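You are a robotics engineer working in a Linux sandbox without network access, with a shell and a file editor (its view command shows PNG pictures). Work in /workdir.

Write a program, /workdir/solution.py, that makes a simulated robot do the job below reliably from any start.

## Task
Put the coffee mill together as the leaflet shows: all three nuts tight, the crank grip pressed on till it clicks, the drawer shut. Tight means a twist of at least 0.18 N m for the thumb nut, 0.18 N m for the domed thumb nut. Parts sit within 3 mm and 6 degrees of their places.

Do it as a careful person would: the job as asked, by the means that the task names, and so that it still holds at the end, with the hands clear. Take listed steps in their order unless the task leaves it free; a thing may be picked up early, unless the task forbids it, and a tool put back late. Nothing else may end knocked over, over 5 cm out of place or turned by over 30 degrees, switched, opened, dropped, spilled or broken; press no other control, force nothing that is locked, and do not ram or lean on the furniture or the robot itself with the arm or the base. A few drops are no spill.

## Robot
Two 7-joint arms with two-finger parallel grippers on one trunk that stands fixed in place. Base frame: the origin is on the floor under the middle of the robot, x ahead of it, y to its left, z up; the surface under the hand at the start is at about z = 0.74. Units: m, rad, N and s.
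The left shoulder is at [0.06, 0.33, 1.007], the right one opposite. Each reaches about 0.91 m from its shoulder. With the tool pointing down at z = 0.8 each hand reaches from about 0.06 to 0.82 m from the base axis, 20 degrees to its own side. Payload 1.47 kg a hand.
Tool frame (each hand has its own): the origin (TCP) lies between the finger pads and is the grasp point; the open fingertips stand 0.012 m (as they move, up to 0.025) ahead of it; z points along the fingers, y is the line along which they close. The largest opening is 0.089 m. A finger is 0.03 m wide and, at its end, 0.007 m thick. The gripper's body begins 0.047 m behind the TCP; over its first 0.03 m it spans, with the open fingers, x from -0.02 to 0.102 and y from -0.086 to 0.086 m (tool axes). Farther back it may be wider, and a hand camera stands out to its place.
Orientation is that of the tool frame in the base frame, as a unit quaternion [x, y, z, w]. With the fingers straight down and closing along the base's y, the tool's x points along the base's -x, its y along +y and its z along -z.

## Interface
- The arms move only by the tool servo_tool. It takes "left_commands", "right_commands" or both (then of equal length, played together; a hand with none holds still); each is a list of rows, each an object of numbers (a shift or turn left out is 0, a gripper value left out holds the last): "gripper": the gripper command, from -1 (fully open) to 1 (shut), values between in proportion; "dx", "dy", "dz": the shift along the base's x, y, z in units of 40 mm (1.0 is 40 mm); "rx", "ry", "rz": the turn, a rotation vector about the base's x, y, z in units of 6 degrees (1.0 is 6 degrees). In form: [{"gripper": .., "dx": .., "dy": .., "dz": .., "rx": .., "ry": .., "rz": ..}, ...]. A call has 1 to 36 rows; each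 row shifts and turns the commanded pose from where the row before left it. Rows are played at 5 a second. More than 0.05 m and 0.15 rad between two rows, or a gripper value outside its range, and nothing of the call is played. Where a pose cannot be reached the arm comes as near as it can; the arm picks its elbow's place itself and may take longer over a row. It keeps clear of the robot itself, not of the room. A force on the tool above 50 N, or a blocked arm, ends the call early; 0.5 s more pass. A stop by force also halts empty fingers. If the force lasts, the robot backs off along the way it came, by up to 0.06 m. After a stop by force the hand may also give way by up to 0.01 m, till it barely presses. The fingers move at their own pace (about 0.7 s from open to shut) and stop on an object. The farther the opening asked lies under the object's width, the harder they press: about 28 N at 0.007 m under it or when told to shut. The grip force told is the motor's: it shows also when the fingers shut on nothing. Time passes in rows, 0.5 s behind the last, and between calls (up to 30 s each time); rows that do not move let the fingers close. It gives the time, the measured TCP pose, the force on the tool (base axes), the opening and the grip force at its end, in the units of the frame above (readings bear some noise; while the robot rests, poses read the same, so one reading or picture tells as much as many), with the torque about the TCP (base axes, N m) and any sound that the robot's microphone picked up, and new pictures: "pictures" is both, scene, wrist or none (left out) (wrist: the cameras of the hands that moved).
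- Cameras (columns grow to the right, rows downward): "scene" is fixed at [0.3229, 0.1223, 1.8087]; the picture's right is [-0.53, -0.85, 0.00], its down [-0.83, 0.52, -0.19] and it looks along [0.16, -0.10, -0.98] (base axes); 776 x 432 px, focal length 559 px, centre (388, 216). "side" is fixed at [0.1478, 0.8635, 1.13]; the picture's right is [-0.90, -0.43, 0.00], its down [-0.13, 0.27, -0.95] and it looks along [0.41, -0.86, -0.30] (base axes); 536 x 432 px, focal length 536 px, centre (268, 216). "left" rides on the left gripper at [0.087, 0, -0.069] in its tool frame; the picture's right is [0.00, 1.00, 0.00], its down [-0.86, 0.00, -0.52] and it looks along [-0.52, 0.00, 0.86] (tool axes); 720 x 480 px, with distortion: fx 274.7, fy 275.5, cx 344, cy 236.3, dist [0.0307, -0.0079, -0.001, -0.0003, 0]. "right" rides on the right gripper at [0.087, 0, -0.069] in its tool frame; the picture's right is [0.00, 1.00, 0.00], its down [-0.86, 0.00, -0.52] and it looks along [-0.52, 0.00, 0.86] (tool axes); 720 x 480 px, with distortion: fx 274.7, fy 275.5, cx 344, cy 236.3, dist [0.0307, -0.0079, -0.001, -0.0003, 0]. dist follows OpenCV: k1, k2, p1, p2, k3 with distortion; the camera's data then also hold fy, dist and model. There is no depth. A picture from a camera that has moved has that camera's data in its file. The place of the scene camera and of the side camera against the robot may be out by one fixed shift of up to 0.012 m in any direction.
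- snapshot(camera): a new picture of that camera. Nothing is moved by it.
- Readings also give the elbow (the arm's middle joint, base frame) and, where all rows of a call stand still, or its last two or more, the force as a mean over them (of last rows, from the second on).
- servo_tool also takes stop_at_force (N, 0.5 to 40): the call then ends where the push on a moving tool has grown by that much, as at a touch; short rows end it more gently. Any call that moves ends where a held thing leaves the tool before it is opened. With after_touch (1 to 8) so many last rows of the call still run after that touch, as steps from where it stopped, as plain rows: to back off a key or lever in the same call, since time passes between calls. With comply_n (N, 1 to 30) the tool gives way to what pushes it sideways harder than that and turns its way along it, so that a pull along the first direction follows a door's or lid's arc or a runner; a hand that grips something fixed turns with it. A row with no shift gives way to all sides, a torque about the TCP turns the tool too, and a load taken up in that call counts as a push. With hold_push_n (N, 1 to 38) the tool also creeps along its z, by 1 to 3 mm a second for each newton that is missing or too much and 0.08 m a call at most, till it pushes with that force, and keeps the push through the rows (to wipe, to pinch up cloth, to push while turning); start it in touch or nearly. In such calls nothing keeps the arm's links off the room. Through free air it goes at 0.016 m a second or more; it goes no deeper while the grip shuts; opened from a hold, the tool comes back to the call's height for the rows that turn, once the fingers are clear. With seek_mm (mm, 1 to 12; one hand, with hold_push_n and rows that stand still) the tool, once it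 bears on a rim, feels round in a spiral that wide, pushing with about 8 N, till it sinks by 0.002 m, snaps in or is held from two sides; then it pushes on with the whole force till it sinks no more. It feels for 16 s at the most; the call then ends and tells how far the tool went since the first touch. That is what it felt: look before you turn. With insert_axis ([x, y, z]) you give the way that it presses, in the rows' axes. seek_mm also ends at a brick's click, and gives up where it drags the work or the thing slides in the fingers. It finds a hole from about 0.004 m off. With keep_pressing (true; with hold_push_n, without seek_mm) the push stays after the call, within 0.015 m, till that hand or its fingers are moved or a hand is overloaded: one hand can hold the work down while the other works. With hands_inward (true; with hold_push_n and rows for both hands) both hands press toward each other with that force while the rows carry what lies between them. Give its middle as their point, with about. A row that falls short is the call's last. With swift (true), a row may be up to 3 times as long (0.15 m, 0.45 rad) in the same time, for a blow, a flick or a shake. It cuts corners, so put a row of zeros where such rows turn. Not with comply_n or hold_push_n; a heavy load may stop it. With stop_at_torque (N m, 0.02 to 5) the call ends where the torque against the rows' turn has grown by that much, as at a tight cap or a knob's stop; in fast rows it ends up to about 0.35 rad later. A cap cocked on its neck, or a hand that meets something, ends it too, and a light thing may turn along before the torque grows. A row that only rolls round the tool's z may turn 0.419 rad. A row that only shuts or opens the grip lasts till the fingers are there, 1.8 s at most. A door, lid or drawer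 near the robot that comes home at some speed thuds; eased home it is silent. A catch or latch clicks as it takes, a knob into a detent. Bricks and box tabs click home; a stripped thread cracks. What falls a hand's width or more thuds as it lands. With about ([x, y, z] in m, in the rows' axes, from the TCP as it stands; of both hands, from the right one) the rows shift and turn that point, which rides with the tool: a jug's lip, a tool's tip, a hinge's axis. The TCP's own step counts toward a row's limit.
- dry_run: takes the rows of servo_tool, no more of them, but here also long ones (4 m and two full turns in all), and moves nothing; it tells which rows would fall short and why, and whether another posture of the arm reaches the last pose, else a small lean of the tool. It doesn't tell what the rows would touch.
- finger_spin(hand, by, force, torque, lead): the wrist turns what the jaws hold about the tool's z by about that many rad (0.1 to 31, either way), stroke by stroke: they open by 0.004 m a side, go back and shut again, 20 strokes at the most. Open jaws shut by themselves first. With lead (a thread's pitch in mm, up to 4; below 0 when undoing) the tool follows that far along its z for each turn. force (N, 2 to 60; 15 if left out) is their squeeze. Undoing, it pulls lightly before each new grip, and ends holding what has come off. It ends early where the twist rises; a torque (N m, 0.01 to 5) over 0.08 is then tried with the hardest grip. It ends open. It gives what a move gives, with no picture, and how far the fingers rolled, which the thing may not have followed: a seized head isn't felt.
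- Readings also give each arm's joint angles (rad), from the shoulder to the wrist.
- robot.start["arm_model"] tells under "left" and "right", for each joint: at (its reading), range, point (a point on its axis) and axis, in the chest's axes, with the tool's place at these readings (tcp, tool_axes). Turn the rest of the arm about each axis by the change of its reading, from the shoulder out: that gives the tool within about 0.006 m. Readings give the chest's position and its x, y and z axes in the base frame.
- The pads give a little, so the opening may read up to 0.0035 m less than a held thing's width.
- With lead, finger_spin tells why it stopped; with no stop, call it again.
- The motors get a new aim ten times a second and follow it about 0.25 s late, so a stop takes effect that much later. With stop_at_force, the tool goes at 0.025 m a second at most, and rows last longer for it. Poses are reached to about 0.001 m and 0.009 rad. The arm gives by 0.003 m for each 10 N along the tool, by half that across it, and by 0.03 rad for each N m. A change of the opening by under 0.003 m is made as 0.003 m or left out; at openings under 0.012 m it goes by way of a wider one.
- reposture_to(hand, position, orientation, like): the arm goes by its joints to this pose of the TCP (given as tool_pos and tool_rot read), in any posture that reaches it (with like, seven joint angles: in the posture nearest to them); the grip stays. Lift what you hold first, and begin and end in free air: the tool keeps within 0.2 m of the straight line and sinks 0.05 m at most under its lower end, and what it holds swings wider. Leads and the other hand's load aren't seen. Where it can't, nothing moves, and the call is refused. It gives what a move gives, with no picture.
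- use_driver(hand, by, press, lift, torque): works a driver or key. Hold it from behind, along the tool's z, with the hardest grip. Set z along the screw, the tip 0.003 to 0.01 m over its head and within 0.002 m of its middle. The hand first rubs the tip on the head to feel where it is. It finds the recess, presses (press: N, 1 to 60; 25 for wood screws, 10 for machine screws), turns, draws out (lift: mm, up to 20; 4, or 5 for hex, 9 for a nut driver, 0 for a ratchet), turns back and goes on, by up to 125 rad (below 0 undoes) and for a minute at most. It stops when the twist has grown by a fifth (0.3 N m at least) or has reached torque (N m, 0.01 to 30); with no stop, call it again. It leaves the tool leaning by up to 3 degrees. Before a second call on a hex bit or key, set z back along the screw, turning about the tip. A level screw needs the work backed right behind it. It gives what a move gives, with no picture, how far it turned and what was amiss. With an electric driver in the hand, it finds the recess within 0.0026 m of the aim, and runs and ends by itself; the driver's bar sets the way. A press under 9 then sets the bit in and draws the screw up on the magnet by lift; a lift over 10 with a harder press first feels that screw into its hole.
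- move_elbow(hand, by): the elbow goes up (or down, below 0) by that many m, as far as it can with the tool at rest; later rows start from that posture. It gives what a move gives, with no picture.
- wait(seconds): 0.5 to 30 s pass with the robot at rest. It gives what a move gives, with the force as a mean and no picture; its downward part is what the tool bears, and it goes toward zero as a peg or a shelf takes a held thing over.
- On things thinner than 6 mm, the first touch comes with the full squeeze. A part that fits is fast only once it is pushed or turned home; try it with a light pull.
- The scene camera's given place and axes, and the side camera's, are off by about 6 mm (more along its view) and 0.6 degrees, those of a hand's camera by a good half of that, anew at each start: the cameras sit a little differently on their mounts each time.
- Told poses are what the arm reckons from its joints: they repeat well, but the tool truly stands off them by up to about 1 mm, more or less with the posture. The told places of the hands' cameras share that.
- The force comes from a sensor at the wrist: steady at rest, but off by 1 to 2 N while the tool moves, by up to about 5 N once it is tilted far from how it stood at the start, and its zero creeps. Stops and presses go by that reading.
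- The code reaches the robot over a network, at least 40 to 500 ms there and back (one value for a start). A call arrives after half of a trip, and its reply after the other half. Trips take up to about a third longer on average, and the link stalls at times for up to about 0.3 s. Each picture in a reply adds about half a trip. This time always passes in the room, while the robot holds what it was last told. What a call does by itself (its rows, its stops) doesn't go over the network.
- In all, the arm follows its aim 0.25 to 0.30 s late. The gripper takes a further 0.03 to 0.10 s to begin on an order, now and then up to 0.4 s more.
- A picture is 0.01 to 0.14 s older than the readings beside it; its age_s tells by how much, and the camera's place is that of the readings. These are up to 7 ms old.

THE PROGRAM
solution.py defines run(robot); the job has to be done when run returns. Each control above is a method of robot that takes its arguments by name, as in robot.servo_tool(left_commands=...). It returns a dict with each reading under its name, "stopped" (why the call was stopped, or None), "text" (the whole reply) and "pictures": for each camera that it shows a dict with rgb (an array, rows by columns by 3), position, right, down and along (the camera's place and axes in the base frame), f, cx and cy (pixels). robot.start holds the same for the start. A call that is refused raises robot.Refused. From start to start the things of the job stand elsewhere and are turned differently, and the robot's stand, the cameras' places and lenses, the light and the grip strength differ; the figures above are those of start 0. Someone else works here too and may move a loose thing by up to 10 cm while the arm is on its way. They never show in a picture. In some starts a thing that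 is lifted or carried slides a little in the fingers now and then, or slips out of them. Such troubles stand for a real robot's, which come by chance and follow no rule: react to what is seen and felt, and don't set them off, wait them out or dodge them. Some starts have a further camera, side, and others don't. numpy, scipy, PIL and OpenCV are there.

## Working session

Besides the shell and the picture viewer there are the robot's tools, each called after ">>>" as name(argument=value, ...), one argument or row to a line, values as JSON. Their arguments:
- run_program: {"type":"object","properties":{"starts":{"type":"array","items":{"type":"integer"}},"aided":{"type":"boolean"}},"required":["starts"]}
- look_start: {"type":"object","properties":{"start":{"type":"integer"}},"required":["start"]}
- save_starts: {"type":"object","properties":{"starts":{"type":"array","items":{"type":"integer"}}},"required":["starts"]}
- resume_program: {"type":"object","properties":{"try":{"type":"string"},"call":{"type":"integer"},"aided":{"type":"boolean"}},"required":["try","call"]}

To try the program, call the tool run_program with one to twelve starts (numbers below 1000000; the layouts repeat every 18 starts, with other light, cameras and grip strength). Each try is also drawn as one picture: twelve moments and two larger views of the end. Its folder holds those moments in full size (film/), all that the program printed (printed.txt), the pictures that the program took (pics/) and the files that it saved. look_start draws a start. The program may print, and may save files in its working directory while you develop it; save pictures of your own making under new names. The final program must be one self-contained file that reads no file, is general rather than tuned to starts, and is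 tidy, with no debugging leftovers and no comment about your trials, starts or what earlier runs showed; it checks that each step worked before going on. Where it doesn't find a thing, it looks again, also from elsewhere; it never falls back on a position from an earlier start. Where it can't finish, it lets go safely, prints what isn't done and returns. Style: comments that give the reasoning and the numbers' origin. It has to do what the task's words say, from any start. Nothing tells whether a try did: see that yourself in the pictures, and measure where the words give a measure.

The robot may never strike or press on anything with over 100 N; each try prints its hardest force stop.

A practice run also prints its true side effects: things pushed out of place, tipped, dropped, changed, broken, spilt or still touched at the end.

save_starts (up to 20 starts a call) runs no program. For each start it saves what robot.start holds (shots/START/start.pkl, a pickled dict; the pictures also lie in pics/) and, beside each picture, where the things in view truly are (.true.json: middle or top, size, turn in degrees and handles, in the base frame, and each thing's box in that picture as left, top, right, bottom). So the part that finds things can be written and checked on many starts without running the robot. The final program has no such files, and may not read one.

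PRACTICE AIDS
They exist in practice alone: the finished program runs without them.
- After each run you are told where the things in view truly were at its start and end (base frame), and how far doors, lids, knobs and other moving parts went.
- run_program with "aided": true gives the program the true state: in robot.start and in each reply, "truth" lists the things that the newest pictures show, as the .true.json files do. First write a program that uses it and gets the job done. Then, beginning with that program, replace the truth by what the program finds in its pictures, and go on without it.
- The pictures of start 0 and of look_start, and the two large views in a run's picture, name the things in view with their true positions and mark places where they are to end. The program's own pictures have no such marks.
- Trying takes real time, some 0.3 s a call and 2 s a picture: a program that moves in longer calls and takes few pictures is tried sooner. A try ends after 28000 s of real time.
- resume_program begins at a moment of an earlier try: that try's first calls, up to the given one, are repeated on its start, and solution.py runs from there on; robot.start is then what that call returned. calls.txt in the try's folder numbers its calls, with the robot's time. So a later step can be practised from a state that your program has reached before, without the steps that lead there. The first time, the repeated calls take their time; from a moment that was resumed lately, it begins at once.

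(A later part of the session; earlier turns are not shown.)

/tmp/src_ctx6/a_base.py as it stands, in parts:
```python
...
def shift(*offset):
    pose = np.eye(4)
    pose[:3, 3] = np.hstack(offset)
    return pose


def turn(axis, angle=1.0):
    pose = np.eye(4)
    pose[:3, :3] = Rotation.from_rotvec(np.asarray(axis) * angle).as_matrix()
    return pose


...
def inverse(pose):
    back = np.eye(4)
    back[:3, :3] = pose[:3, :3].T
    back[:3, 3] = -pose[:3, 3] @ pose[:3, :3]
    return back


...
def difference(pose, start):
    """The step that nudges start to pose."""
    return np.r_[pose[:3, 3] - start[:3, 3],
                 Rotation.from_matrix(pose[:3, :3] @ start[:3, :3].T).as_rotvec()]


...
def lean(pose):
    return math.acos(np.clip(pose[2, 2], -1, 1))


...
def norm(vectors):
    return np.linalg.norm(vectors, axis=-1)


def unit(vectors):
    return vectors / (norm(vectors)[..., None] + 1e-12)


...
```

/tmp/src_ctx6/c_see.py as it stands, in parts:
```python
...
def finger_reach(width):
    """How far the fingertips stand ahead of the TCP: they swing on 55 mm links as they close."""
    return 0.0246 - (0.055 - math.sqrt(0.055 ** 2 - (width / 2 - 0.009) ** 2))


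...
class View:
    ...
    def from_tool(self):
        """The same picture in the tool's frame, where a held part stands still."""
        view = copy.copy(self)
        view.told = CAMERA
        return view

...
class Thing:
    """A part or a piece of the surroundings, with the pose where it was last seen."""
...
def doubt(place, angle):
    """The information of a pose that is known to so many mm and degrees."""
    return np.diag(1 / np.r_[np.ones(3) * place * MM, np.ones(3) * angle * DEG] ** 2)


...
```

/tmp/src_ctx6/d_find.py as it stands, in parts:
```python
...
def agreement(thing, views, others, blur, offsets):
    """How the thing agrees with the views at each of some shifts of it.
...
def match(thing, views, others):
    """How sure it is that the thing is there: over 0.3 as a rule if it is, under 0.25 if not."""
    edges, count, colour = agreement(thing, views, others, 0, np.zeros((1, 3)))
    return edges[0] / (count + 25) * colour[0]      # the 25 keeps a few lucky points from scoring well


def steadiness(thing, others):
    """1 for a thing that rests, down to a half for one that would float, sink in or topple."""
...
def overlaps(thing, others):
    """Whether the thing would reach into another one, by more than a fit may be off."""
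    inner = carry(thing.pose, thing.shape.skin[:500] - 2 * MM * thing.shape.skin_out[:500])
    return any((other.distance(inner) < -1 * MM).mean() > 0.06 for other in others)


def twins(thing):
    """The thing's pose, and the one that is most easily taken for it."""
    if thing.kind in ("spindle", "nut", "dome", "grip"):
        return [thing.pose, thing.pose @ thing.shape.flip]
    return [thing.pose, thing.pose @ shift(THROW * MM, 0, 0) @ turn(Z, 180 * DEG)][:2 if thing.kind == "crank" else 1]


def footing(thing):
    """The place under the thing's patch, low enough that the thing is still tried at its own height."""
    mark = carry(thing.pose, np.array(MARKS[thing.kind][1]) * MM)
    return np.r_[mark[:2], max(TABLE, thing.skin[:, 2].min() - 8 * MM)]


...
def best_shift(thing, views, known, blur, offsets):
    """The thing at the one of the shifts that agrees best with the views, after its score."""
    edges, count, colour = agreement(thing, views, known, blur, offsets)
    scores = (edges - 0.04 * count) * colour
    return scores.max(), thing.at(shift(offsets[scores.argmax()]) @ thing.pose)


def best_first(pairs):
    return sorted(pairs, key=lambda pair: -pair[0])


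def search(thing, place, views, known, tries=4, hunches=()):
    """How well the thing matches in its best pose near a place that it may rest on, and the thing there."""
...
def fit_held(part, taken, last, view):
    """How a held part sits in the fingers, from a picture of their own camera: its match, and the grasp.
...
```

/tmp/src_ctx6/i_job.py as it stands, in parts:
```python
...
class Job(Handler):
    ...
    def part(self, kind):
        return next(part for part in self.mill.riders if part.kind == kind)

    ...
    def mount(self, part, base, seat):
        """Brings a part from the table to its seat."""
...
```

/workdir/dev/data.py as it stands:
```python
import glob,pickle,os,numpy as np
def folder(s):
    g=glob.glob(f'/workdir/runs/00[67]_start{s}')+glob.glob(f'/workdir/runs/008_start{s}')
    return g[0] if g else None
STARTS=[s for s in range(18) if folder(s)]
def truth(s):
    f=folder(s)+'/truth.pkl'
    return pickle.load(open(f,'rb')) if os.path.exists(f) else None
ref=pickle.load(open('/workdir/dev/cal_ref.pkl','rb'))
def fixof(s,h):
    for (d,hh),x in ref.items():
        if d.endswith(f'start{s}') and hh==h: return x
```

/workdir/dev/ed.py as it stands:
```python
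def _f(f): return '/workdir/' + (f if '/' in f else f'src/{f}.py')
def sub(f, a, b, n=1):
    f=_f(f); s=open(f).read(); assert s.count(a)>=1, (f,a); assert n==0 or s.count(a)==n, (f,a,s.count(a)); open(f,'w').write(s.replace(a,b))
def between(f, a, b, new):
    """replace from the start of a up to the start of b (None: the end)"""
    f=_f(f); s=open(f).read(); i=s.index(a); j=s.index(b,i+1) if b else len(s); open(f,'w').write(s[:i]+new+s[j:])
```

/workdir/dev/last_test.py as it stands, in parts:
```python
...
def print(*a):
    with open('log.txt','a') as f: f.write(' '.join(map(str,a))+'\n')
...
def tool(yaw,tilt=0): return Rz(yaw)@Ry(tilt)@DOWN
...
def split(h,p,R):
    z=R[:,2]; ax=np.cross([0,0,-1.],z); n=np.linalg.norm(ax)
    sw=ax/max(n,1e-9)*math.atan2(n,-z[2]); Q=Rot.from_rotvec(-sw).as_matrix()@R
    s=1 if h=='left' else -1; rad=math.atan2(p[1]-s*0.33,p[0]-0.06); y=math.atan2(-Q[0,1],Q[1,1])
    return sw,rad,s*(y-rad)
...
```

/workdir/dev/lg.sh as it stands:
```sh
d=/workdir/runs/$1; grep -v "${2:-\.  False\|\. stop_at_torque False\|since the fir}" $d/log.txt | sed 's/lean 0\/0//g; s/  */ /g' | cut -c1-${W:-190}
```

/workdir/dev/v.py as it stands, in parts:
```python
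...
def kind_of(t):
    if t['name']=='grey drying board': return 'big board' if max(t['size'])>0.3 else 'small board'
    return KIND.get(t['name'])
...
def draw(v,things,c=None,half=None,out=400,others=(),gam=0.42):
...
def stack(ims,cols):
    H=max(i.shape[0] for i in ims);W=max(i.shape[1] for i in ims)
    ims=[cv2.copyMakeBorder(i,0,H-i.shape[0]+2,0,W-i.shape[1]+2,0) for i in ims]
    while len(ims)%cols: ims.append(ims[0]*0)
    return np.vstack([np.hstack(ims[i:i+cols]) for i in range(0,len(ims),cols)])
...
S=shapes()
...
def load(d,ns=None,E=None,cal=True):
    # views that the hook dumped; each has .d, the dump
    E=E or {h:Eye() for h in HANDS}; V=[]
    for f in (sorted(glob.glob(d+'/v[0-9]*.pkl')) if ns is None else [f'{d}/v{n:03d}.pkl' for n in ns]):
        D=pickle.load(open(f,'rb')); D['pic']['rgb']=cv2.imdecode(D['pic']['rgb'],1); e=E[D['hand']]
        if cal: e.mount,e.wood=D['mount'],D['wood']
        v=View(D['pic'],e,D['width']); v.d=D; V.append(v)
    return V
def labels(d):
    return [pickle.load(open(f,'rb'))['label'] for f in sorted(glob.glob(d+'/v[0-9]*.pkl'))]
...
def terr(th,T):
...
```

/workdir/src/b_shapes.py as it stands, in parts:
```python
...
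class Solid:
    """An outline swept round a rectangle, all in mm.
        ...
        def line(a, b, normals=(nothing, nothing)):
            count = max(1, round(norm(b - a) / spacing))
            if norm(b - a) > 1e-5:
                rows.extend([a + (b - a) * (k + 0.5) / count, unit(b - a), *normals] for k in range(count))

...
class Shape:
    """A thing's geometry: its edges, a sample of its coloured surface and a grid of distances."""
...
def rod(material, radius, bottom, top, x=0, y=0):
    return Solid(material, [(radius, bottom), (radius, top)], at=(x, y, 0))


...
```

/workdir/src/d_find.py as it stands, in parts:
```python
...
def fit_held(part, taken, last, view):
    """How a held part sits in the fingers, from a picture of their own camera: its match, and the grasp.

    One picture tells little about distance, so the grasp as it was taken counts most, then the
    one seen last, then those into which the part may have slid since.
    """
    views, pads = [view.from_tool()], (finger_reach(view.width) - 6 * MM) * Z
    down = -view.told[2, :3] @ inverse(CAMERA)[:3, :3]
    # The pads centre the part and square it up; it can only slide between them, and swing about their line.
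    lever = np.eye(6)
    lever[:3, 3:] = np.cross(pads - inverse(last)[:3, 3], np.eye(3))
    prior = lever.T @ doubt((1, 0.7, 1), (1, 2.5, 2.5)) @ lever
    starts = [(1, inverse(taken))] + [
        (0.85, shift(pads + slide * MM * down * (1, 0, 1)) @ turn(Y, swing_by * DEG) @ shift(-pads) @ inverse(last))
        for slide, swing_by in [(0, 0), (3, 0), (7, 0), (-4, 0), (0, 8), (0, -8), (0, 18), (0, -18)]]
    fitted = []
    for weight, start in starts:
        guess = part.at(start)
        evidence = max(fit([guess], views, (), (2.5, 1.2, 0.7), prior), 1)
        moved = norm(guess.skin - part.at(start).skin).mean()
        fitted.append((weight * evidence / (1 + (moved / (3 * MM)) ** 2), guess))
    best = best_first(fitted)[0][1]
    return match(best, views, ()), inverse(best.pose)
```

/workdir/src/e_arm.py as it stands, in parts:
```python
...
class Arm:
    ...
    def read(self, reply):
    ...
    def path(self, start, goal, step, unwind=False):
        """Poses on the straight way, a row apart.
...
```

View /workdir/view/a.png

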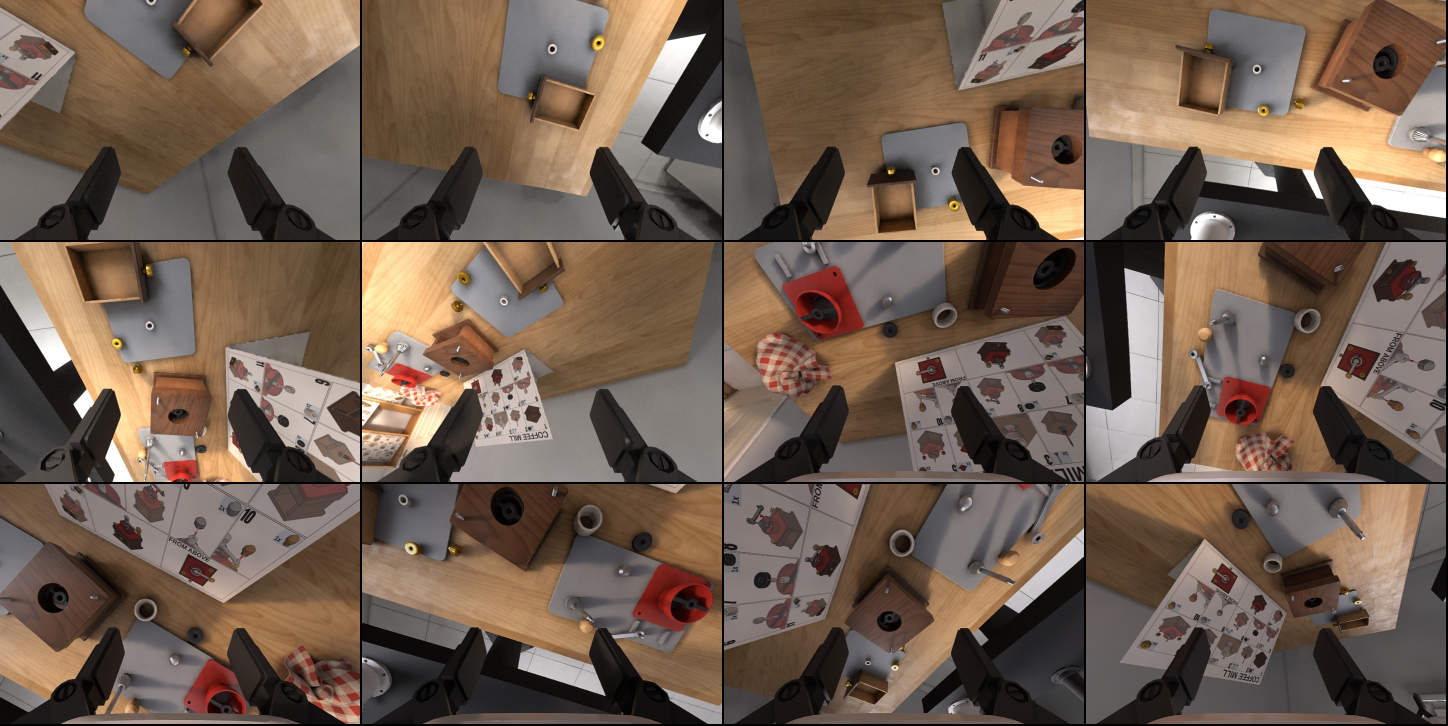

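```bash
cd /workdir; W=200 sh dev/lg.sh 029_start28 | cut -c1-200 | head -60
```

```text
[0 0s] STEP 0 find the parts cpu 6
[38 115s] close nut 0.24 err [-0.1 -0.1 -0.7] lean 90/90
[102 285s] close nut 0.26 err [-0.1 0.2 -1. ] lean 90/90
[102 285s] TROUBLE in locate the nut can't be found
[144 406s] close nut 0.11 err [-0.6 -0. -2.2] lean 25/90
[200 538s] TROUBLE in locate the nut can't be found
[247 676s] close nut 0.29 err [-0.4 0.1 -0.6] lean 90/90
[257 701s] close grip 0.38 err [-0.2 -0.1 0.1] 
[264 715s] close dome 0.43 err [-0.4 0. 0.1] 
[264 715s] survey body [552. 67. 791.] | hopper [ 517. -325. 772.] | leaflet [768. -8. 871.] | big board [ 489. -235. 748.] | small board [518. 291. 744.] | drawer [474. 380. 772.] | ring [603. -74. 7
[264 715s] STEP 1 stand the body ready cpu 452
[270 732s] mill [552.4 67.2] err [-0.5 0.1 0. ] yaw 0.2
[271 732s] plan body l t0 s20 > l t0 s-47 0+0+1
[278 742s] picked w 46.7 F [ 0. 0.3 -8.1]
[285 751s] . stop_at_force True [ -0.2 -0.6 -20.1] z 841.1 yaw 92 F [ 0.1 -0.1 -5.7] Tz -0.04 w 46.7
[287 754s] put [454. 34. 740.] lean 0 held 0.38 [0.7 0. 0. ] [0.4 0.1 0.4]
[292 764s] mill [453.7 35. ] err [-0.3 -0. 0.1] yaw -0.3
[292 764s] STEP 2 fit the spindle cpu 453
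[298 776s] close spindle 0.37 err [-0.5 0. -1.4] 
[301 787s] plan spindle r t0 s64 > r t0 s-26 0+0+0
[310 797s] picked w 9.1 F [ 0.6 0.3 -0.8]
[311 799s] ! servo_tool {'stopped': 'stopped in row 4 (right hand): the held thing left the tool; the commanded pose is now the measured one', 'stopped in row 4 (right hand)': 'the held thing left the
[311 799s] TROUBLE in line_up stopped in row 4 (right hand): the held thing left the tool; the commanded pose is now the measured one
[330 841s] seated False spindle -0.02 [ 5.8 -0.9 -1.8] [-0. -2. 0.] | mill 0.28 err [ 0.2 -0. -0. ] yaw -0.1
[338 863s] close spindle 0.42 err [-1.1 0. -0.2] 
[339 863s] plan spindle r t0 s65 > r t0 s1 0+0+0
[345 880s] picked w 9.1 F [0.5 0.7 0. ]
[348 884s] sight held 0.09 [21.5 0.1 -3.5] [-0.2 19.1 0.3] err [ 1. 1. 16.2] lean 19/0 | base 0.46 err [-0.1 -0.3 0.3] yaw -0.1 rel [ 1.1 1.3 15.9]
[353 889s] . stop_at_force True [ 0.4 0.7 -9.8] z 921.1 yaw -136 F [ 0. 1.3 -0.9] Tz 0.02 w 9.1
[353 889s] TROUBLE in line_up something is in the way of the spindle
[368 926s] . stop_at_force True [ 0.1 0.3 -2.6] z 842.8 yaw -90 F [0.4 0.2 0.4] Tz -0.03 w 9.1
[368 926s] TROUBLE in put something is in the way of the spindle
[382 962s] sight held -0.02 [-0.7 -1.9 -0.4] [ 1.3 -0.2 0. ] err [-2.1 -0. 19.7] lean 1/0 | base 0.43 err [-0.1 -0.8 0.2] yaw -0.1 rel [-2. 0.8 19.5]
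[386 966s] . stop_at_force True [ 1.3 0.8 -15.1] z 916.7 yaw -169 F [0.9 0.3 0.2] Tz -0.03 w 9.1
[386 966s] TROUBLE in line_up something is in the way of the spindle
[403 1007s] . stop_at_force True [ -0.7 0.6 -12.5] z 832.0 yaw -137 F [ 1.6 -1. -1.7] Tz 0.1 w 9.1
[403 1007s] TROUBLE in put something is in the way of the spindle
[417 1041s] sight held 0.04 [-43.5 -5. -8.4] [ 2.5 -34.7 -0.4] err [-16.3 -8.6 11.2] lean 0/31 | base 0.45 err [-0.2 -0.6 0.4] yaw -0.1 rel [-16. -8. 10.8]
[422 1046s] . stop_at_force True [ 0.7 0.2 -9.3] z 917.7 yaw -142 F [ 1.2 -1.5 -2. ] Tz 0.12 w 9.1
[422 1046s] TROUBLE in line_up something is in the way of the spindle
[422 1046s] GAVE UP it went wrong six times
[427 1054s] ! servo_tool {'stopped': 'stopped in row 3 (right hand): the held thing left the tool; the commanded pose is now the measured one', 'heard': 'thud', 'stopped in row 3 (right hand)': 'the h
[427 1054s] TROUBLE in put stopped in row 3 (right hand): the held thing left the tool; the commanded pose is now the measured one
[441 1079s] END cpu 475
```

```bash
cd /workdir; cat > dev/held.py <<'E'
exec(open('/workdir/dev/v.py').read())
np.set_printoptions(precision=1,suppress=True,linewidth=200)
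half=int(sys.argv[1]); R=[]
dirs=sorted(d for p in os.environ.get('RUNS','028,029').split(',') for d in glob.glob(f'/workdir/runs/{p}_*'))
for d in dirs[half::2]:
    for f in sorted(glob.glob(d+'/v[0-9]*.pkl')):
        D=pickle.load(open(f,'rb'))
        if not D['held'] or 'taken' not in D: continue
        v=load(d,[int(f[-7:-4])])[0]; k=D['held']; part=Thing(k,S[k],D['tool']@inverse(D['grasp']))
        t0=time.process_time(); m,g=fit_held(part,D['taken'],D['grasp'],v); t0=time.process_time()-t0
        new=part.at(D['tool']@inverse(g)); t,e=terr(new,D['truth'])
        if t is None: continue
        e0=terr(part.at(D['tool']@inverse(D['taken'])),D['truth'])[1]
        R.append((os.path.basename(d),f[-7:-4],k,m,(new.middle-t['centre'])*1000,e[1],e0[0],e0[1],t0))
pickle.dump(R,open(f'/tmp/held{half}.pkl','wb'))
E
cat > dev/held2.py <<'E'
import pickle,numpy as np
np.set_printoptions(precision=1,suppress=True,linewidth=200)
R=sum((pickle.load(open(f'/tmp/held{h}.pkl','rb')) for h in (0,1)),[])
for r in R:
    if np.linalg.norm(r[4])>3 or abs(r[5])>4 or r[6]>4: print(*r[:3],f'{r[3]:.2f}',r[4],f'{r[5]:.0f} | slid {r[6]:.1f} {r[7]:.0f}')
for k in sorted({r[2] for r in R}):
    x=[r for r in R if r[2]==k]; print(k,len(x),'match %.2f min %.2f'%(np.median([r[3] for r in x]),min(r[3] for r in x)),'err',np.median([np.abs(r[4]) for r in x],0),'ang %.1f'%np.median([abs(r[5]) for r in x]),'t %.1f'%np.mean([r[8] for r in x]))
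E
cat dev/par.sh; time sh dev/par.sh dev/held.py; python dev/held2.py
```

```text
export OMP_NUM_THREADS=1 OPENBLAS_NUM_THREADS=1
f=$1; shift; python $f 0 "$@" > /tmp/o0.txt 2>&1 & python $f 1 "$@" > /tmp/o1.txt 2>&1; wait; cat /tmp/o0.txt /tmp/o1.txt
028_start0 023 spindle 0.32 [-1.2  2.5 -3.1] 0 | slid 1.1 0
028_start0 099 dome 0.36 [-2.6  1.7 -2.7] -1 | slid 1.7 0
029_start18 018 body 0.39 [ 0.1  0.2 -0.2] -180 | slid 0.7 -180
029_start18 029 spindle 0.27 [-1.2  1.2 -2.6] 0 | slid 3.4 0
029_start18 098 dome 0.40 [-2.   0.7 -2.4] -2 | slid 0.3 -0
029_start24 040 ring 0.33 [-1.1  0.1  2.7] 14 | slid 2.2 -1
029_start24 041 ring 0.44 [-2.1 -0.6  1.4] -12 | slid 1.4 0
029_start28 130 spindle 0.09 [ 1.   1.  16.2] 19 | slid 15.9 0
029_start28 134 spindle -0.03 [-0.2 -1.5 17.8] -0 | slid 17.9 -1
029_start28 135 spindle -0.02 [ 0.3 -0.4 17.5] 1 | slid 17.5 0
029_start28 139 spindle -0.06 [-0.8 -1.  18.6] -0 | slid 19.4 -1
029_start28 140 spindle -0.02 [-2.1 -0.  19.7] 1 | slid 19.3 0
029_start28 144 spindle 0.01 [-2.9 -2.8 21. ] 17 | slid 20.0 0
029_start28 145 spindle 0.00 [-10.1  -5.3  22.1] 5 | slid 21.9 5
029_start28 149 spindle 0.01 [-4.  -3.  25.2] 31 | slid 22.0 -4
029_start28 150 spindle 0.04 [-16.3  -8.6  11.2] -31 | slid 22.1 4
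029_start28 151 spindle 0.06 [-6.6 -7.7 23.3] 32 | slid 21.6 -2
028_start1 072 nut 0.44 [ 1.7  2.1 -2.4] 1 | slid 1.4 0
028_start3 067 spindle 0.32 [-2.6  1.3 -3. ] 0 | slid 2.1 0
028_start3 068 spindle 0.28 [-3.6  2.6 -4.1] -0 | slid 2.4 -0
028_start3 076 ring 0.58 [-3.6 -0.4 -1.1] 0 | slid 1.4 0
028_start3 091 nut 0.50 [-1.2  2.3 -1.6] 0 | slid 2.1 0
028_start3 092 nut 0.47 [-0.8  3.5 -2.1] 0 | slid 1.9 1
029_start23 042 body 0.39 [ 0.  -0.6 -0.1] 0 | slid 4.4 0
029_start27 077 bush 0.10 [-0.3  0.5  0.5] -171 | slid 2.0 -178
029_start27 078 bush 0.11 [-0.5  0.1  0.5] -175 | slid 2.3 -170
body 12 match 0.43 min 0.38 err [0.6 0.4 0.5] ang 0.3 t 0.3
bush 16 match 0.32 min 0.10 err [0.5 0.4 0.6] ang 0.5 t 0.1
crank 16 match 0.52 min 0.22 err [0.7 0.7 0.3] ang 0.3 t 0.1
dome 17 match 0.32 min 0.22 err [1.  0.6 1.2] ang 0.6 t 0.1
drawer 41 match 0.46 min 0.32 err [0.6 0.8 0.8] ang 0.3 t 0.1
grip 16 match 0.28 min 0.23 err [0.3 0.8 0.5] ang 0.8 t 0.1
hopper 24 match 0.48 min 0.42 err [0.4 0.5 0.7] ang 0.2 t 0.2
nut 38 match 0.46 min 0.13 err [0.7 0.8 0.9] ang 0.6 t 0.1
ring 37 match 0.43 min 0.33 err [0.7 0.6 0.9] ang 0.3 t 0.1
spindle 34 match 0.27 min -0.06 err [1.1 0.6 0.8] ang 0.6 t 0.1
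washer 16 match 0.45 min 0.33 err [0.4 0.7 0.4] ang 0.5 t 0.1
real	0m20.395s
user	0m35.054s
sys	0m0.806s
```

```bash
cd /workdir; cat > /tmp/e.py <<'E'
exec(open('/workdir/dev/ed.py').read())
between('d_find','    views, pads = [view.from_tool()]',None,'''    views, pads = [view.from_tool()], (finger_reach(view.width) - 6 * MM) * Z
    # The pads centre the part and square it up; it can only slide between them, and swing about their line.
    lever = np.eye(6)
    lever[:3, 3:] = np.cross(pads - inverse(last)[:3, 3], np.eye(3))
    prior = lever.T @ doubt((1, 0.7, 1), (1, 2.5, 2.5)) @ lever
    down = unit(-view.told[2, :3] @ inverse(CAMERA)[:3, :3] * (1, 0, 1))
    slides = np.arange(-4, min(2 * part.shape.radius / MM, 42))[:, None, None] * MM * np.array([down, Z])
    slid = [best_shift(part.at(shift(pads) @ turn(Y, angle * DEG) @ shift(-pads) @ inverse(last)), views, (), 1,
                       slides.reshape(-1, 3)) for angle in (0, 8, -8, 18, -18, 30, -30, 45, -45)]
    starts = [(1, inverse(taken)), (0.85, inverse(last)), (0.8, slid[0][1].pose)] \\
        + [(0.6, guess.pose) for _, guess in best_first(slid[1:])[:2]]
    fitted = []
    for weight, start in starts:
        guess = part.at(start)
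        evidence = max(fit([guess], views, (), (2.5, 1.2, 0.7), prior), 1)
        moved = norm(guess.skin - part.at(start).skin).mean()
        fitted.append((weight * evidence / (1 + (moved / (3 * MM)) ** 2), guess))
    best = best_first(fitted)[0][1]
    return match(best, views, ()), inverse(best.pose)
''')
sub('dev/held.py',"t0=time.process_time(); m,g=","sl=float(os.environ.get('SLIDE',0))*MM; sw=float(os.environ.get('SWING',0))*DEG; back=shift(0,0,0.018)@turn(Y,sw)@shift(0,0,-0.018)@shift(sl*D['tool'][2,:3]*(1,0,1))\n        D['taken']=D['taken']@inverse(back); D['grasp']=D['grasp']@inverse(back)\n        t0=time.process_time(); m,g=")
sub('dev/held2.py',"or abs(r[5])>4 or r[6]>4","or abs((r[5]+90)%180-90)>4")
sub('dev/held2.py',">3 or",">4 or")
E
python /tmp/e.py; time sh dev/par.sh dev/held.py; python dev/held2.py
```

```text
028_start0 023 spindle 0.32 [-1.2  2.5 -3.1] 0 | slid 1.1 0
028_start0 099 dome 0.36 [-2.6  1.7 -2.7] -1 | slid 1.7 0
029_start24 040 ring 0.33 [ 2.1 -0.4  2.3] 7 | slid 2.2 -1
029_start24 041 ring 0.44 [-2.1 -0.6  1.4] -12 | slid 1.4 0
029_start28 145 spindle 0.21 [ -5.   -4.2 -12.5] 5 | slid 21.9 5
029_start28 151 spindle 0.03 [-6.9 -8.6 20.2] 33 | slid 21.6 -2
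028_start3 092 nut 0.47 [-0.8  3.5 -2.1] 0 | slid 1.9 1
029_start27 078 bush 0.11 [-0.5  0.1  0.5] -175 | slid 2.3 -170
body 12 match 0.43 min 0.38 err [0.6 0.4 0.5] ang 0.3 t 0.2
bush 16 match 0.32 min 0.09 err [0.6 0.3 0.7] ang 0.5 t 0.0
crank 16 match 0.52 min 0.22 err [0.7 0.7 0.3] ang 0.3 t 0.1
dome 17 match 0.32 min 0.22 err [1.  0.4 1.1] ang 0.6 t 0.1
drawer 41 match 0.46 min 0.32 err [0.7 0.8 0.8] ang 0.3 t 0.1
grip 16 match 0.28 min 0.23 err [0.3 0.8 0.5] ang 0.8 t 0.1
hopper 24 match 0.48 min 0.42 err [0.4 0.5 0.7] ang 0.2 t 0.2
nut 38 match 0.47 min 0.13 err [0.7 0.9 0.8] ang 0.7 t 0.1
ring 37 match 0.43 min 0.33 err [0.7 0.6 0.9] ang 0.3 t 0.1
spindle 34 match 0.29 min 0.03 err [0.7 0.6 0.5] ang 0.6 t 0.1
washer 16 match 0.45 min 0.33 err [0.4 0.7 0.4] ang 0.5 t 0.1
real	0m17.265s
user	0m30.142s
sys	0m0.553s
```

```bash
cd /workdir; cat > /tmp/e.py <<'E'
exec(open('/workdir/dev/ed.py').read())
between('d_find','    down = unit(-view.told','    starts = [','''    down = unit(-view.told[2, :3] @ inverse(CAMERA)[:3, :3] * (1, 0, 1))
    slides, slid = np.arange(-4, min(2 * part.shape.radius / MM, 42))[:, None] * MM * down, []
    for angle in (0, 8, -8, 16, -16, 25, -25, 35, -35):
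        swung = shift(pads) @ turn(Y, angle * DEG) @ shift(-pads)
        slid.append(best_shift(part.at(swung @ inverse(taken)), views, (), 1,
                               np.vstack([slides, slides @ swung[:3, :3].T])))
''')
sub('d_find','[(0.6, guess.pose) for','[(0.5, guess.pose) for')
E
python /tmp/e.py; sh dev/par.sh dev/held.py; python dev/held2.py | grep slid; echo; SLIDE=6 sh dev/par.sh dev/held.py; python dev/held2.py; echo; SWING=14 sh dev/par.sh dev/held.py; python dev/held2.py | grep -c slid;  python dev/held2.py | grep -v slid
```

```text
028_start0 023 spindle 0.32 [-1.2  2.5 -3.1] 0 | slid 1.1 0
028_start0 099 dome 0.36 [-2.6  1.7 -2.7] -1 | slid 1.7 0
029_start24 040 ring 0.33 [ 2.1 -0.4  2.3] 7 | slid 2.2 -1
029_start24 041 ring 0.44 [-2.1 -0.6  1.4] -12 | slid 1.4 0
029_start28 145 spindle 0.20 [ -4.7  -4.  -11.6] 5 | slid 21.9 5
029_start28 149 spindle 0.23 [-0.   0.2  6.7] -4 | slid 22.0 -4
029_start28 150 spindle 0.25 [ -3.4  -3.8 -18. ] 10 | slid 22.1 4
028_start3 092 nut 0.47 [-0.8  3.5 -2.1] 0 | slid 1.9 1
029_start27 077 bush 0.25 [ -1.5   0.4 -18.7] -176 | slid 2.0 -178
029_start27 078 bush 0.11 [-0.5  0.1  0.5] -175 | slid 2.3 -170

029_start24 032 spindle 0.19 [  1.    0.8 -28.8] 0 | slid 6.3 -0
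029_start24 033 spindle 0.06 [ 2.6 -0.2  6. ] 1 | slid 6.0 2
029_start24 040 ring 0.32 [-0.8  0.1  2.6] 14 | slid 7.6 -1
029_start28 145 spindle 0.19 [ -4.8  -4.1 -11.8] 5 | slid 27.7 5
029_start28 149 spindle 0.24 [-0.1  1.6 -3.6] 5 | slid 28.0 -4
029_start28 150 spindle 0.26 [-7.2 -4.7 -4.7] 12 | slid 27.4 4
029_start20 102 dome -0.02 [ 2.4 -0.2  5.3] 2 | slid 5.5 0
029_start27 077 bush 0.25 [ -1.7   0.3 -18.7] -176 | slid 4.7 -178
029_start27 078 bush 0.10 [-1.4  0.  -0.5] -169 | slid 4.5 -170
body 12 match 0.43 min 0.38 err [0.6 0.3 0.5] ang 0.3 t 0.2
bush 16 match 0.31 min 0.10 err [0.6 0.4 0.6] ang 0.5 t 0.1
crank 16 match 0.50 min 0.22 err [0.6 0.7 0.3] ang 0.3 t 0.1
dome 17 match 0.33 min -0.02 err [1.1 0.3 1.2] ang 0.6 t 0.1
drawer 41 match 0.46 min 0.31 err [0.7 0.8 0.9] ang 0.3 t 0.1
grip 16 match 0.27 min 0.23 err [0.3 0.7 0.6] ang 0.8 t 0.1
hopper 24 match 0.48 min 0.42 err [0.5 0.5 0.8] ang 0.2 t 0.2
nut 38 match 0.47 min 0.13 err [0.7 0.8 0.8] ang 0.7 t 0.1
ring 37 match 0.43 min 0.32 err [0.6 0.6 0.9] ang 0.3 t 0.1
spindle 34 match 0.27 min 0.06 err [0.5 0.6 0.6] ang 0.7 t 0.1
washer 16 match 0.45 min 0.33 err [0.4 0.7 0.5] ang 0.5 t 0.1

42
body 12 match 0.43 min 0.09 err [0.9 0.3 0.6] ang 0.3 t 0.3
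bush 16 match 0.31 min 0.10 err [0.8 0.7 0.6] ang 1.1 t 0.1
crank 16 match 0.50 min 0.21 err [0.5 0.7 0.6] ang 0.2 t 0.1
dome 17 match 0.32 min 0.14 err [0.7 0.4 1.3] ang 2.1 t 0.1
drawer 41 match 0.46 min 0.32 err [0.7 0.8 0.8] ang 0.3 t 0.1
grip 16 match 0.28 min 0.23 err [0.4 0.8 0.7] ang 0.7 t 0.1
hopper 24 match 0.47 min 0.42 err [0.4 0.5 0.7] ang 0.3 t 0.2
nut 38 match 0.46 min 0.14 err [0.7 0.7 0.6] ang 2.1 t 0.1
ring 37 match 0.43 min 0.32 err [0.9 0.6 0.8] ang 0.4 t 0.1
spindle 34 match 0.28 min 0.01 err [0.9 0.8 1.5] ang 0.8 t 0.1
washer 16 match 0.44 min 0.34 err [0.5 0.6 0.5] ang 1.3 t 0.1
```

```bash
cd /workdir; cat > /tmp/t3.py <<'E'
exec(open('/workdir/dev/v.py').read())
ims=[]
for s,lo,hi in ((28,30,39),(28,138,145),(32,290,378)):
    d=f'/workdir/runs/029_start{s}'; ns=[]
    for f in sorted(glob.glob(d+'/v[0-9]*.pkl')):
        x=pickle.load(open(f,'rb'))
        if lo<=x['call']<=hi and x['label']==('locate','nut'): ns.append(int(f[-7:-4]))
    V=load(d,ns[:3]); D=V[0].d; th=[Thing(k,S[k],p) for k,p in D['things']]
    ts=[t for t in D['truth'] if kind_of(t)=='nut' and t['tilt']>45]; t=ts[0]
    nut=min([x for x in th if x.kind=='nut'],key=lambda x:norm(x.middle-t['centre'])); oth=[x for x in th if x is not nut]
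    sc,f=search(nut,footing(nut),V,oth,24,twins(nut)); e,c,col=agreement(f,V,oth,0,np.zeros((1,3)))
    print(s,ns[:3],sc,e/(c+25),c,col,terr(f,D['truth'])[1])
    ims+=[draw(v,[f],others=oth,out=250,half=35) for v in V]
cv2.imwrite('/workdir/view/a.png',stack(ims,6))
E
python /tmp/t3.py; grep "close nut" runs/029_start32/log.txt | cut -c1-100
```

```text
28 [12, 13, 14] 0.2385149142553471 [0.36310143] 286 [0.65688233] (np.float64(0.7363015148984093), 0.055712145173657746)
28 [57, 58, 59] 0.11380416690070554 [0.17768301] 240 [0.64048988] (np.float64(2.258987576142744), -65.00634264164364)
32 [61, 62, 63] 0.2552463167384672 [0.3846162] 309 [0.66363901] (np.float64(1.732891295315361), 0.7416389331213509)
[38 120s]   close nut 0.06 err [51.5  2.7 -0.3] lean 90/90
[46 144s]   close nut 0.28 err [-1.4 -1.7 -0.3] lean 90/90
[199 464s]   close nut 0.45 err [-0.6 -0.7 -0. ] lean 0/0
[310 696s]   close nut 0.26 err [-1.  -1.3 -0.5] lean 91/90
[318 716s]   close nut 0.26 err [-1.  -1.4 -0.5] lean 90/90
[324 738s]   close nut 0.02 err [ -5.6 113.8   7.2] lean 90/90
[399 918s]   close nut 0.01 err [-16.1 118.2   6.1] lean 90/90
[407 939s]   close nut 0.32 err [-0.7 -1.5 -0.3] lean 90/90
```

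View /workdir/view/a.png

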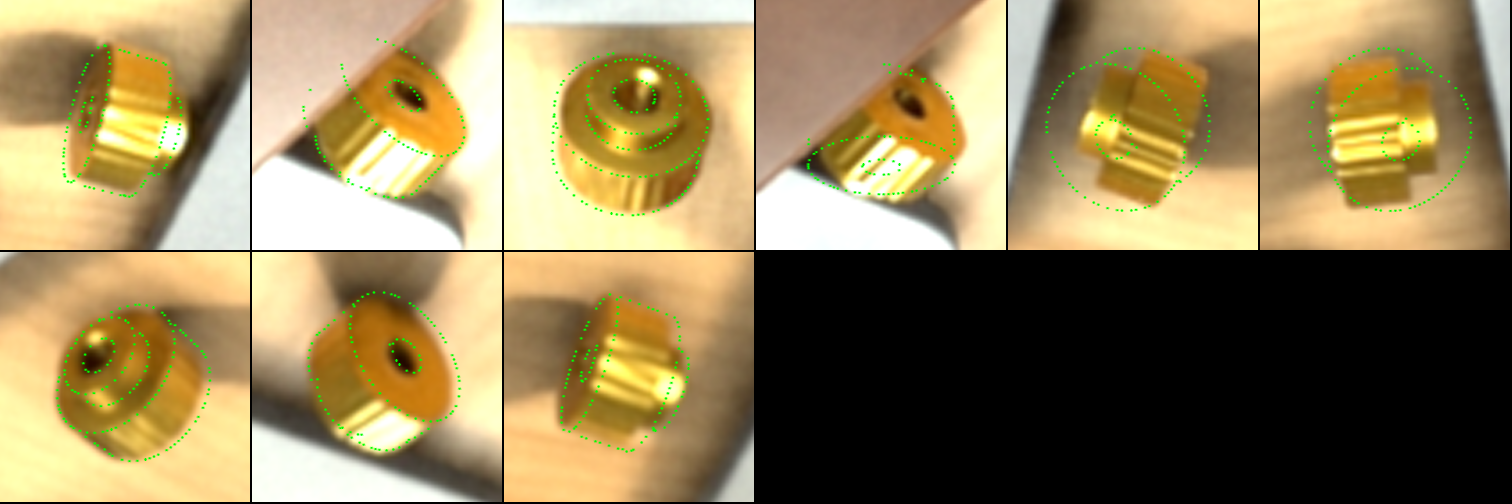

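```bash
cd /workdir; cat > dev/tune.py <<'E'
exec(open('/workdir/dev/v.py').read())
half=int(sys.argv[1])
def sets_of(kind,most=12):
    out=[]
    for d in sorted(glob.glob('/workdir/runs/02[89]_*')):
        L=labels(d)
        for i in range(3,len(L)):
            if L[i]==('pick',kind) and L[i-1]==L[i-2]==L[i-3]==('locate',kind):
                V=load(d,range(i-3,i+1)); th=[Thing(k,S[k],p) for k,p in V[-1].d['things']]; tool=V[-1].d['tool']
                t=min([x for x in th if x.kind==kind],key=lambda x:norm(x.middle-tool[:3,3])); e=terr(t,V[0].d['truth'])[1]
                if e and e[0]<3: out.append((V[:3],t.pose,[x for x in th if x is not t and norm(x.middle-t.middle)<x.shape.radius+0.1]))
    out.sort(key=lambda x:-lean(x[1])); return out[:most//2]+out[most//2:][::max(1,len(out)//most*2)][:most//2]
MODELS={
'nut':(lambda rn,hn,r,h,c1,c2,rh: Shape(0.6,[rod("brass",rn,0,hn),Solid("brass",[(r,hn),(r,h)]),rod(None,rh,0,h)],True),dict(rn=7.4,hn=4.3,r=12.5,h=15.7,rh=3.3),dict(c1=0,c2=0)),
'dome':(lambda rn,hn,r,h,rt,ht,rh: Shape(0.6,[rod("steel",rn,0,hn),Solid("steel",[(r,hn),(r,h),(rt,ht)]),rod(None,rh,0,12)],True),dict(rn=7.3,hn=4.3,r=12.4,h=16,rt=8,ht=21.5,rh=3.3),{}),
'bush':(lambda r,h,rh: Shape(0.6,[rod("white",r,0,h),rod(None,rh,0,h)],True),dict(r=8.8,h=11.7,rh=5.5),{}),
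'washer':(lambda r,h,rh: Shape(0.6,[rod("black",r,0,h),rod(None,rh,0,h)],True),dict(r=19,h=7.8,rh=5.5),{}),
'grip':(lambda r0,h0,r1,h1,h2,r3,h3: Shape(0.7,[Solid("beech",[(r0,0),(r0,h0),(r1,h1),(r1,h2),(r3,h3)]),rod(None,3.4,0,15)],True),dict(r0=9.7,h0=9,r1=15,h1=17,h2=25.8,r3=8.7,h3=33.7),{}),
'ring':(lambda r,h,rh: Shape(0.8,[rod("ceramic",r,0,h),rod(None,rh,0,h)],True),dict(r=24.8,h=24,rh=20.3),{}),
}
for kind in list(MODELS)[half::2]:
    mk,P,F=MODELS[kind]; sets=sets_of(kind)
    def ev(P,show=False):
        sh=mk(**P,**F); r=[];m=[]
        for V,p,oth in sets:
            t=Thing(kind,sh,p); r.append(fit([t],V,oth,(1.5,0.7),doubt(2,2)))
            if show: m.append(match(t,V,oth))
        if show: print(kind,round(sum(r)),np.round(m,2),P,flush=True)
        return sum(r)
    best=ev(P,True)
    for st in (0.6,0.3):
        for k in P:
            for sg in (1,-1):
                imp=False
                while True:
                    Q=dict(P); Q[k]=round(Q[k]+sg*st,2); e=ev(Q)
                    if e>best*1.005: best,P,imp=e,Q,True
                    else: break
                if imp: break
    ev(P,True); del sets
E
time sh dev/par.sh dev/tune.py
```

```text
nut 1038 [0.32 0.42 0.32 0.4  0.54 0.57 0.59 0.57 0.58 0.62 0.61 0.62] {'rn': 7.4, 'hn': 4.3, 'r': 12.5, 'h': 15.7, 'rh': 3.3}
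nut 1113 [0.31 0.42 0.31 0.39 0.53 0.57 0.6  0.58 0.6  0.61 0.63 0.62] {'rn': 7.4, 'hn': 4.9, 'r': 12.5, 'h': 15.7, 'rh': 3.3}
bush 716 [0.4  0.55 0.58 0.51 0.46 0.42 0.52 0.59] {'r': 8.8, 'h': 11.7, 'rh': 5.5}
bush 716 [0.4  0.55 0.58 0.51 0.46 0.42 0.52 0.59] {'r': 8.8, 'h': 11.7, 'rh': 5.5}
grip 632 [0.4  0.51 0.48 0.31 0.46 0.44 0.49 0.49] {'r0': 9.7, 'h0': 9, 'r1': 15, 'h1': 17, 'h2': 25.8, 'r3': 8.7, 'h3': 33.7}
grip 925 [0.4  0.53 0.49 0.33 0.45 0.46 0.5  0.49] {'r0': 9.7, 'h0': 7.2, 'r1': 15, 'h1': 16.4, 'h2': 26.4, 'r3': 9.0, 'h3': 33.4}
dome 795 [0.43 0.36 0.41 0.28 0.42 0.36 0.46 0.42 0.44 0.4  0.31] {'rn': 7.3, 'hn': 4.3, 'r': 12.4, 'h': 16, 'rt': 8, 'ht': 21.5, 'rh': 3.3}
dome 1007 [0.41 0.38 0.41 0.3  0.42 0.36 0.46 0.42 0.45 0.41 0.29] {'rn': 7.9, 'hn': 4.9, 'r': 12.4, 'h': 16, 'rt': 8, 'ht': 20.9, 'rh': 4.2}
washer 1252 [0.73 0.58 0.62 0.46 0.53 0.63 0.59 0.6 ] {'r': 19, 'h': 7.8, 'rh': 5.5}
washer 1252 [0.73 0.58 0.62 0.46 0.53 0.63 0.59 0.6 ] {'r': 19, 'h': 7.8, 'rh': 5.5}
ring 2032 [0.66 0.65 0.67 0.69 0.7  0.66 0.63 0.65 0.61] {'r': 24.8, 'h': 24, 'rh': 20.3}
ring 2384 [0.71 0.66 0.64 0.7  0.7  0.68 0.66 0.64 0.57] {'r': 24.8, 'h': 22.5, 'rh': 20.3}
real	0m21.684s
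user	0m40.535s
sys	0m1.139s
```

```bash
cd /workdir; cat > /tmp/t3.py <<'E'
exec(open('/workdir/dev/v.py').read())
d='/workdir/runs/029_start28'
V=load(d,[57,58,59]); D=V[0].d; th=[Thing(k,S[k],p) for k,p in D['things']]
t=[t for t in D['truth'] if kind_of(t)=='nut' and t['tilt']>45][0]
nut=min([x for x in th if x.kind=='nut'],key=lambda x:norm(x.middle-t['centre'])); oth=[x for x in th if x is not nut]
print(nut.middle,t['centre'],lean(nut.pose)/DEG,[ (x.kind,np.round(x.middle,3)) for x in oth if norm(x.middle-nut.middle)<0.15])
_st=steadiness; _ov=overlaps; _fit=fit; rec={}
def fit(things,*a,**k):
    r=_fit(things,*a,**k); rec[id(things[0])]=(r,things[0]); return r
sc,f=search(nut,footing(nut),V,oth,24,twins(nut))
for r,g in best_first(rec.values())[:8]: print(round(r),np.round(terr(g,D['truth'])[1],1),round(steadiness(g,oth),2),overlaps(g,oth),round(match(g,V,oth),2))
E
python /tmp/t3.py
```

```text
[0.45934023 0.16893319 0.75008631] [0.46, 0.172, 0.752] 25.003609318662562 [('body', array([0.552, 0.067, 0.791])), ('small board', array([0.518, 0.29 , 0.744])), ('nut', array([0.433, 0.249, 0.757]))]
-4 [  3.1 -64.1] 0.96 False 0.14
-4 [  0.7 -42.7] 0.99 False 0.14
-7 [  1.5 -35. ] 0.98 False 0.14
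-8 [  5.4 -71.8] 0.96 False 0.14
-8 [  5.2 -65. ] 1.0 False 0.14
-8 [  2.9 -65. ] 0.99 False 0.12
-9 [ 3.5 40. ] 0.97 False 0.14
-10 [  2.8 -35. ] 0.92 False 0.13
```

```bash
cd /workdir; cat >> /tmp/t3.py <<'E'
V0=load(d,[12,13,14]); sc,f=search(nut,footing(nut),V0,oth,24,twins(nut)); print(sc,[v.d['hand'] for v in V0+V], V[0].eye.mount[:3,3]*1000, V0[0].eye.mount[:3,3]*1000)
g=f.at(f.pose); print(match(g,V,oth), [round(match(g,[v],oth),2) for v in V]); print(_fit([g],V,oth,(2.6,1.3,0.7),doubt((3,3,1),(.3,.3,15))),match(g,V,oth),terr(g,D['truth'])[1])
for v in V:
    g=f.at(f.pose); print(_fit([g],[v],oth,(2.6,1.3,0.7),doubt((3,3,.1),(.3,.3,1))),match(g,[v],oth),(g.middle-f.middle)*1000)
cv2.imwrite('/workdir/view/a.png',stack([draw(v,[f],others=oth,out=330,half=35) for v in V],3))
for n in (0,11,45,56):
    x=pickle.load(open(f'{d}/v{n:03d}.pkl','rb')); print(n,x['hand'],x['label'],difference(x['mount'],np.eye(4))*np.repeat([1000,1/DEG],3))
for v in V0[:1]+V[:1]: print(difference(v.eye.mount,np.eye(4))*np.repeat([1000,1/DEG],3))
E
python /tmp/t3.py | tail -n +10
```

```text
0.24689637161499076 ['left', 'left', 'left', 'right', 'right', 'right'] [-3.68603066 -0.12215332  0.2099525 ] [ 0.19709455 -0.92143024  2.88516562]
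0.21326357970565354 [np.float64(0.15), np.float64(0.2), np.float64(0.19)]
45.616096446347406 0.21561159673059965 (np.float64(0.6094795418006141), 0.06382742884206039)
19.032452596958347 0.15701779997158247 [-0.5299432   0.27925549 -0.00062866]
14.751528307037322 0.20369514581990558 [ 0.40309982 -0.25048614  0.00388077]
16.086133943495312 0.1600121680563259 [-0.1621135  -0.04662322  0.00079937]
0 left ('survey', None) [0. 0. 0. 0. 0. 0.]
11 right ('survey', None) [0. 0. 0. 0. 0. 0.]
45 left ('survey', None) [ 0.19709455 -0.92143024  2.88516562 -0.04438765 -0.51062165  0.10709161]
56 right ('survey', None) [-3.89206431  0.15621944  0.1146558   0.04023187  0.20865807 -0.38209488]
[ 0.19709455 -0.92143024  2.88516562 -0.04438765 -0.51062165  0.10709161]
[-3.68603066 -0.12215332  0.2099525  -0.0221913   0.18722642 -0.36202112]
```

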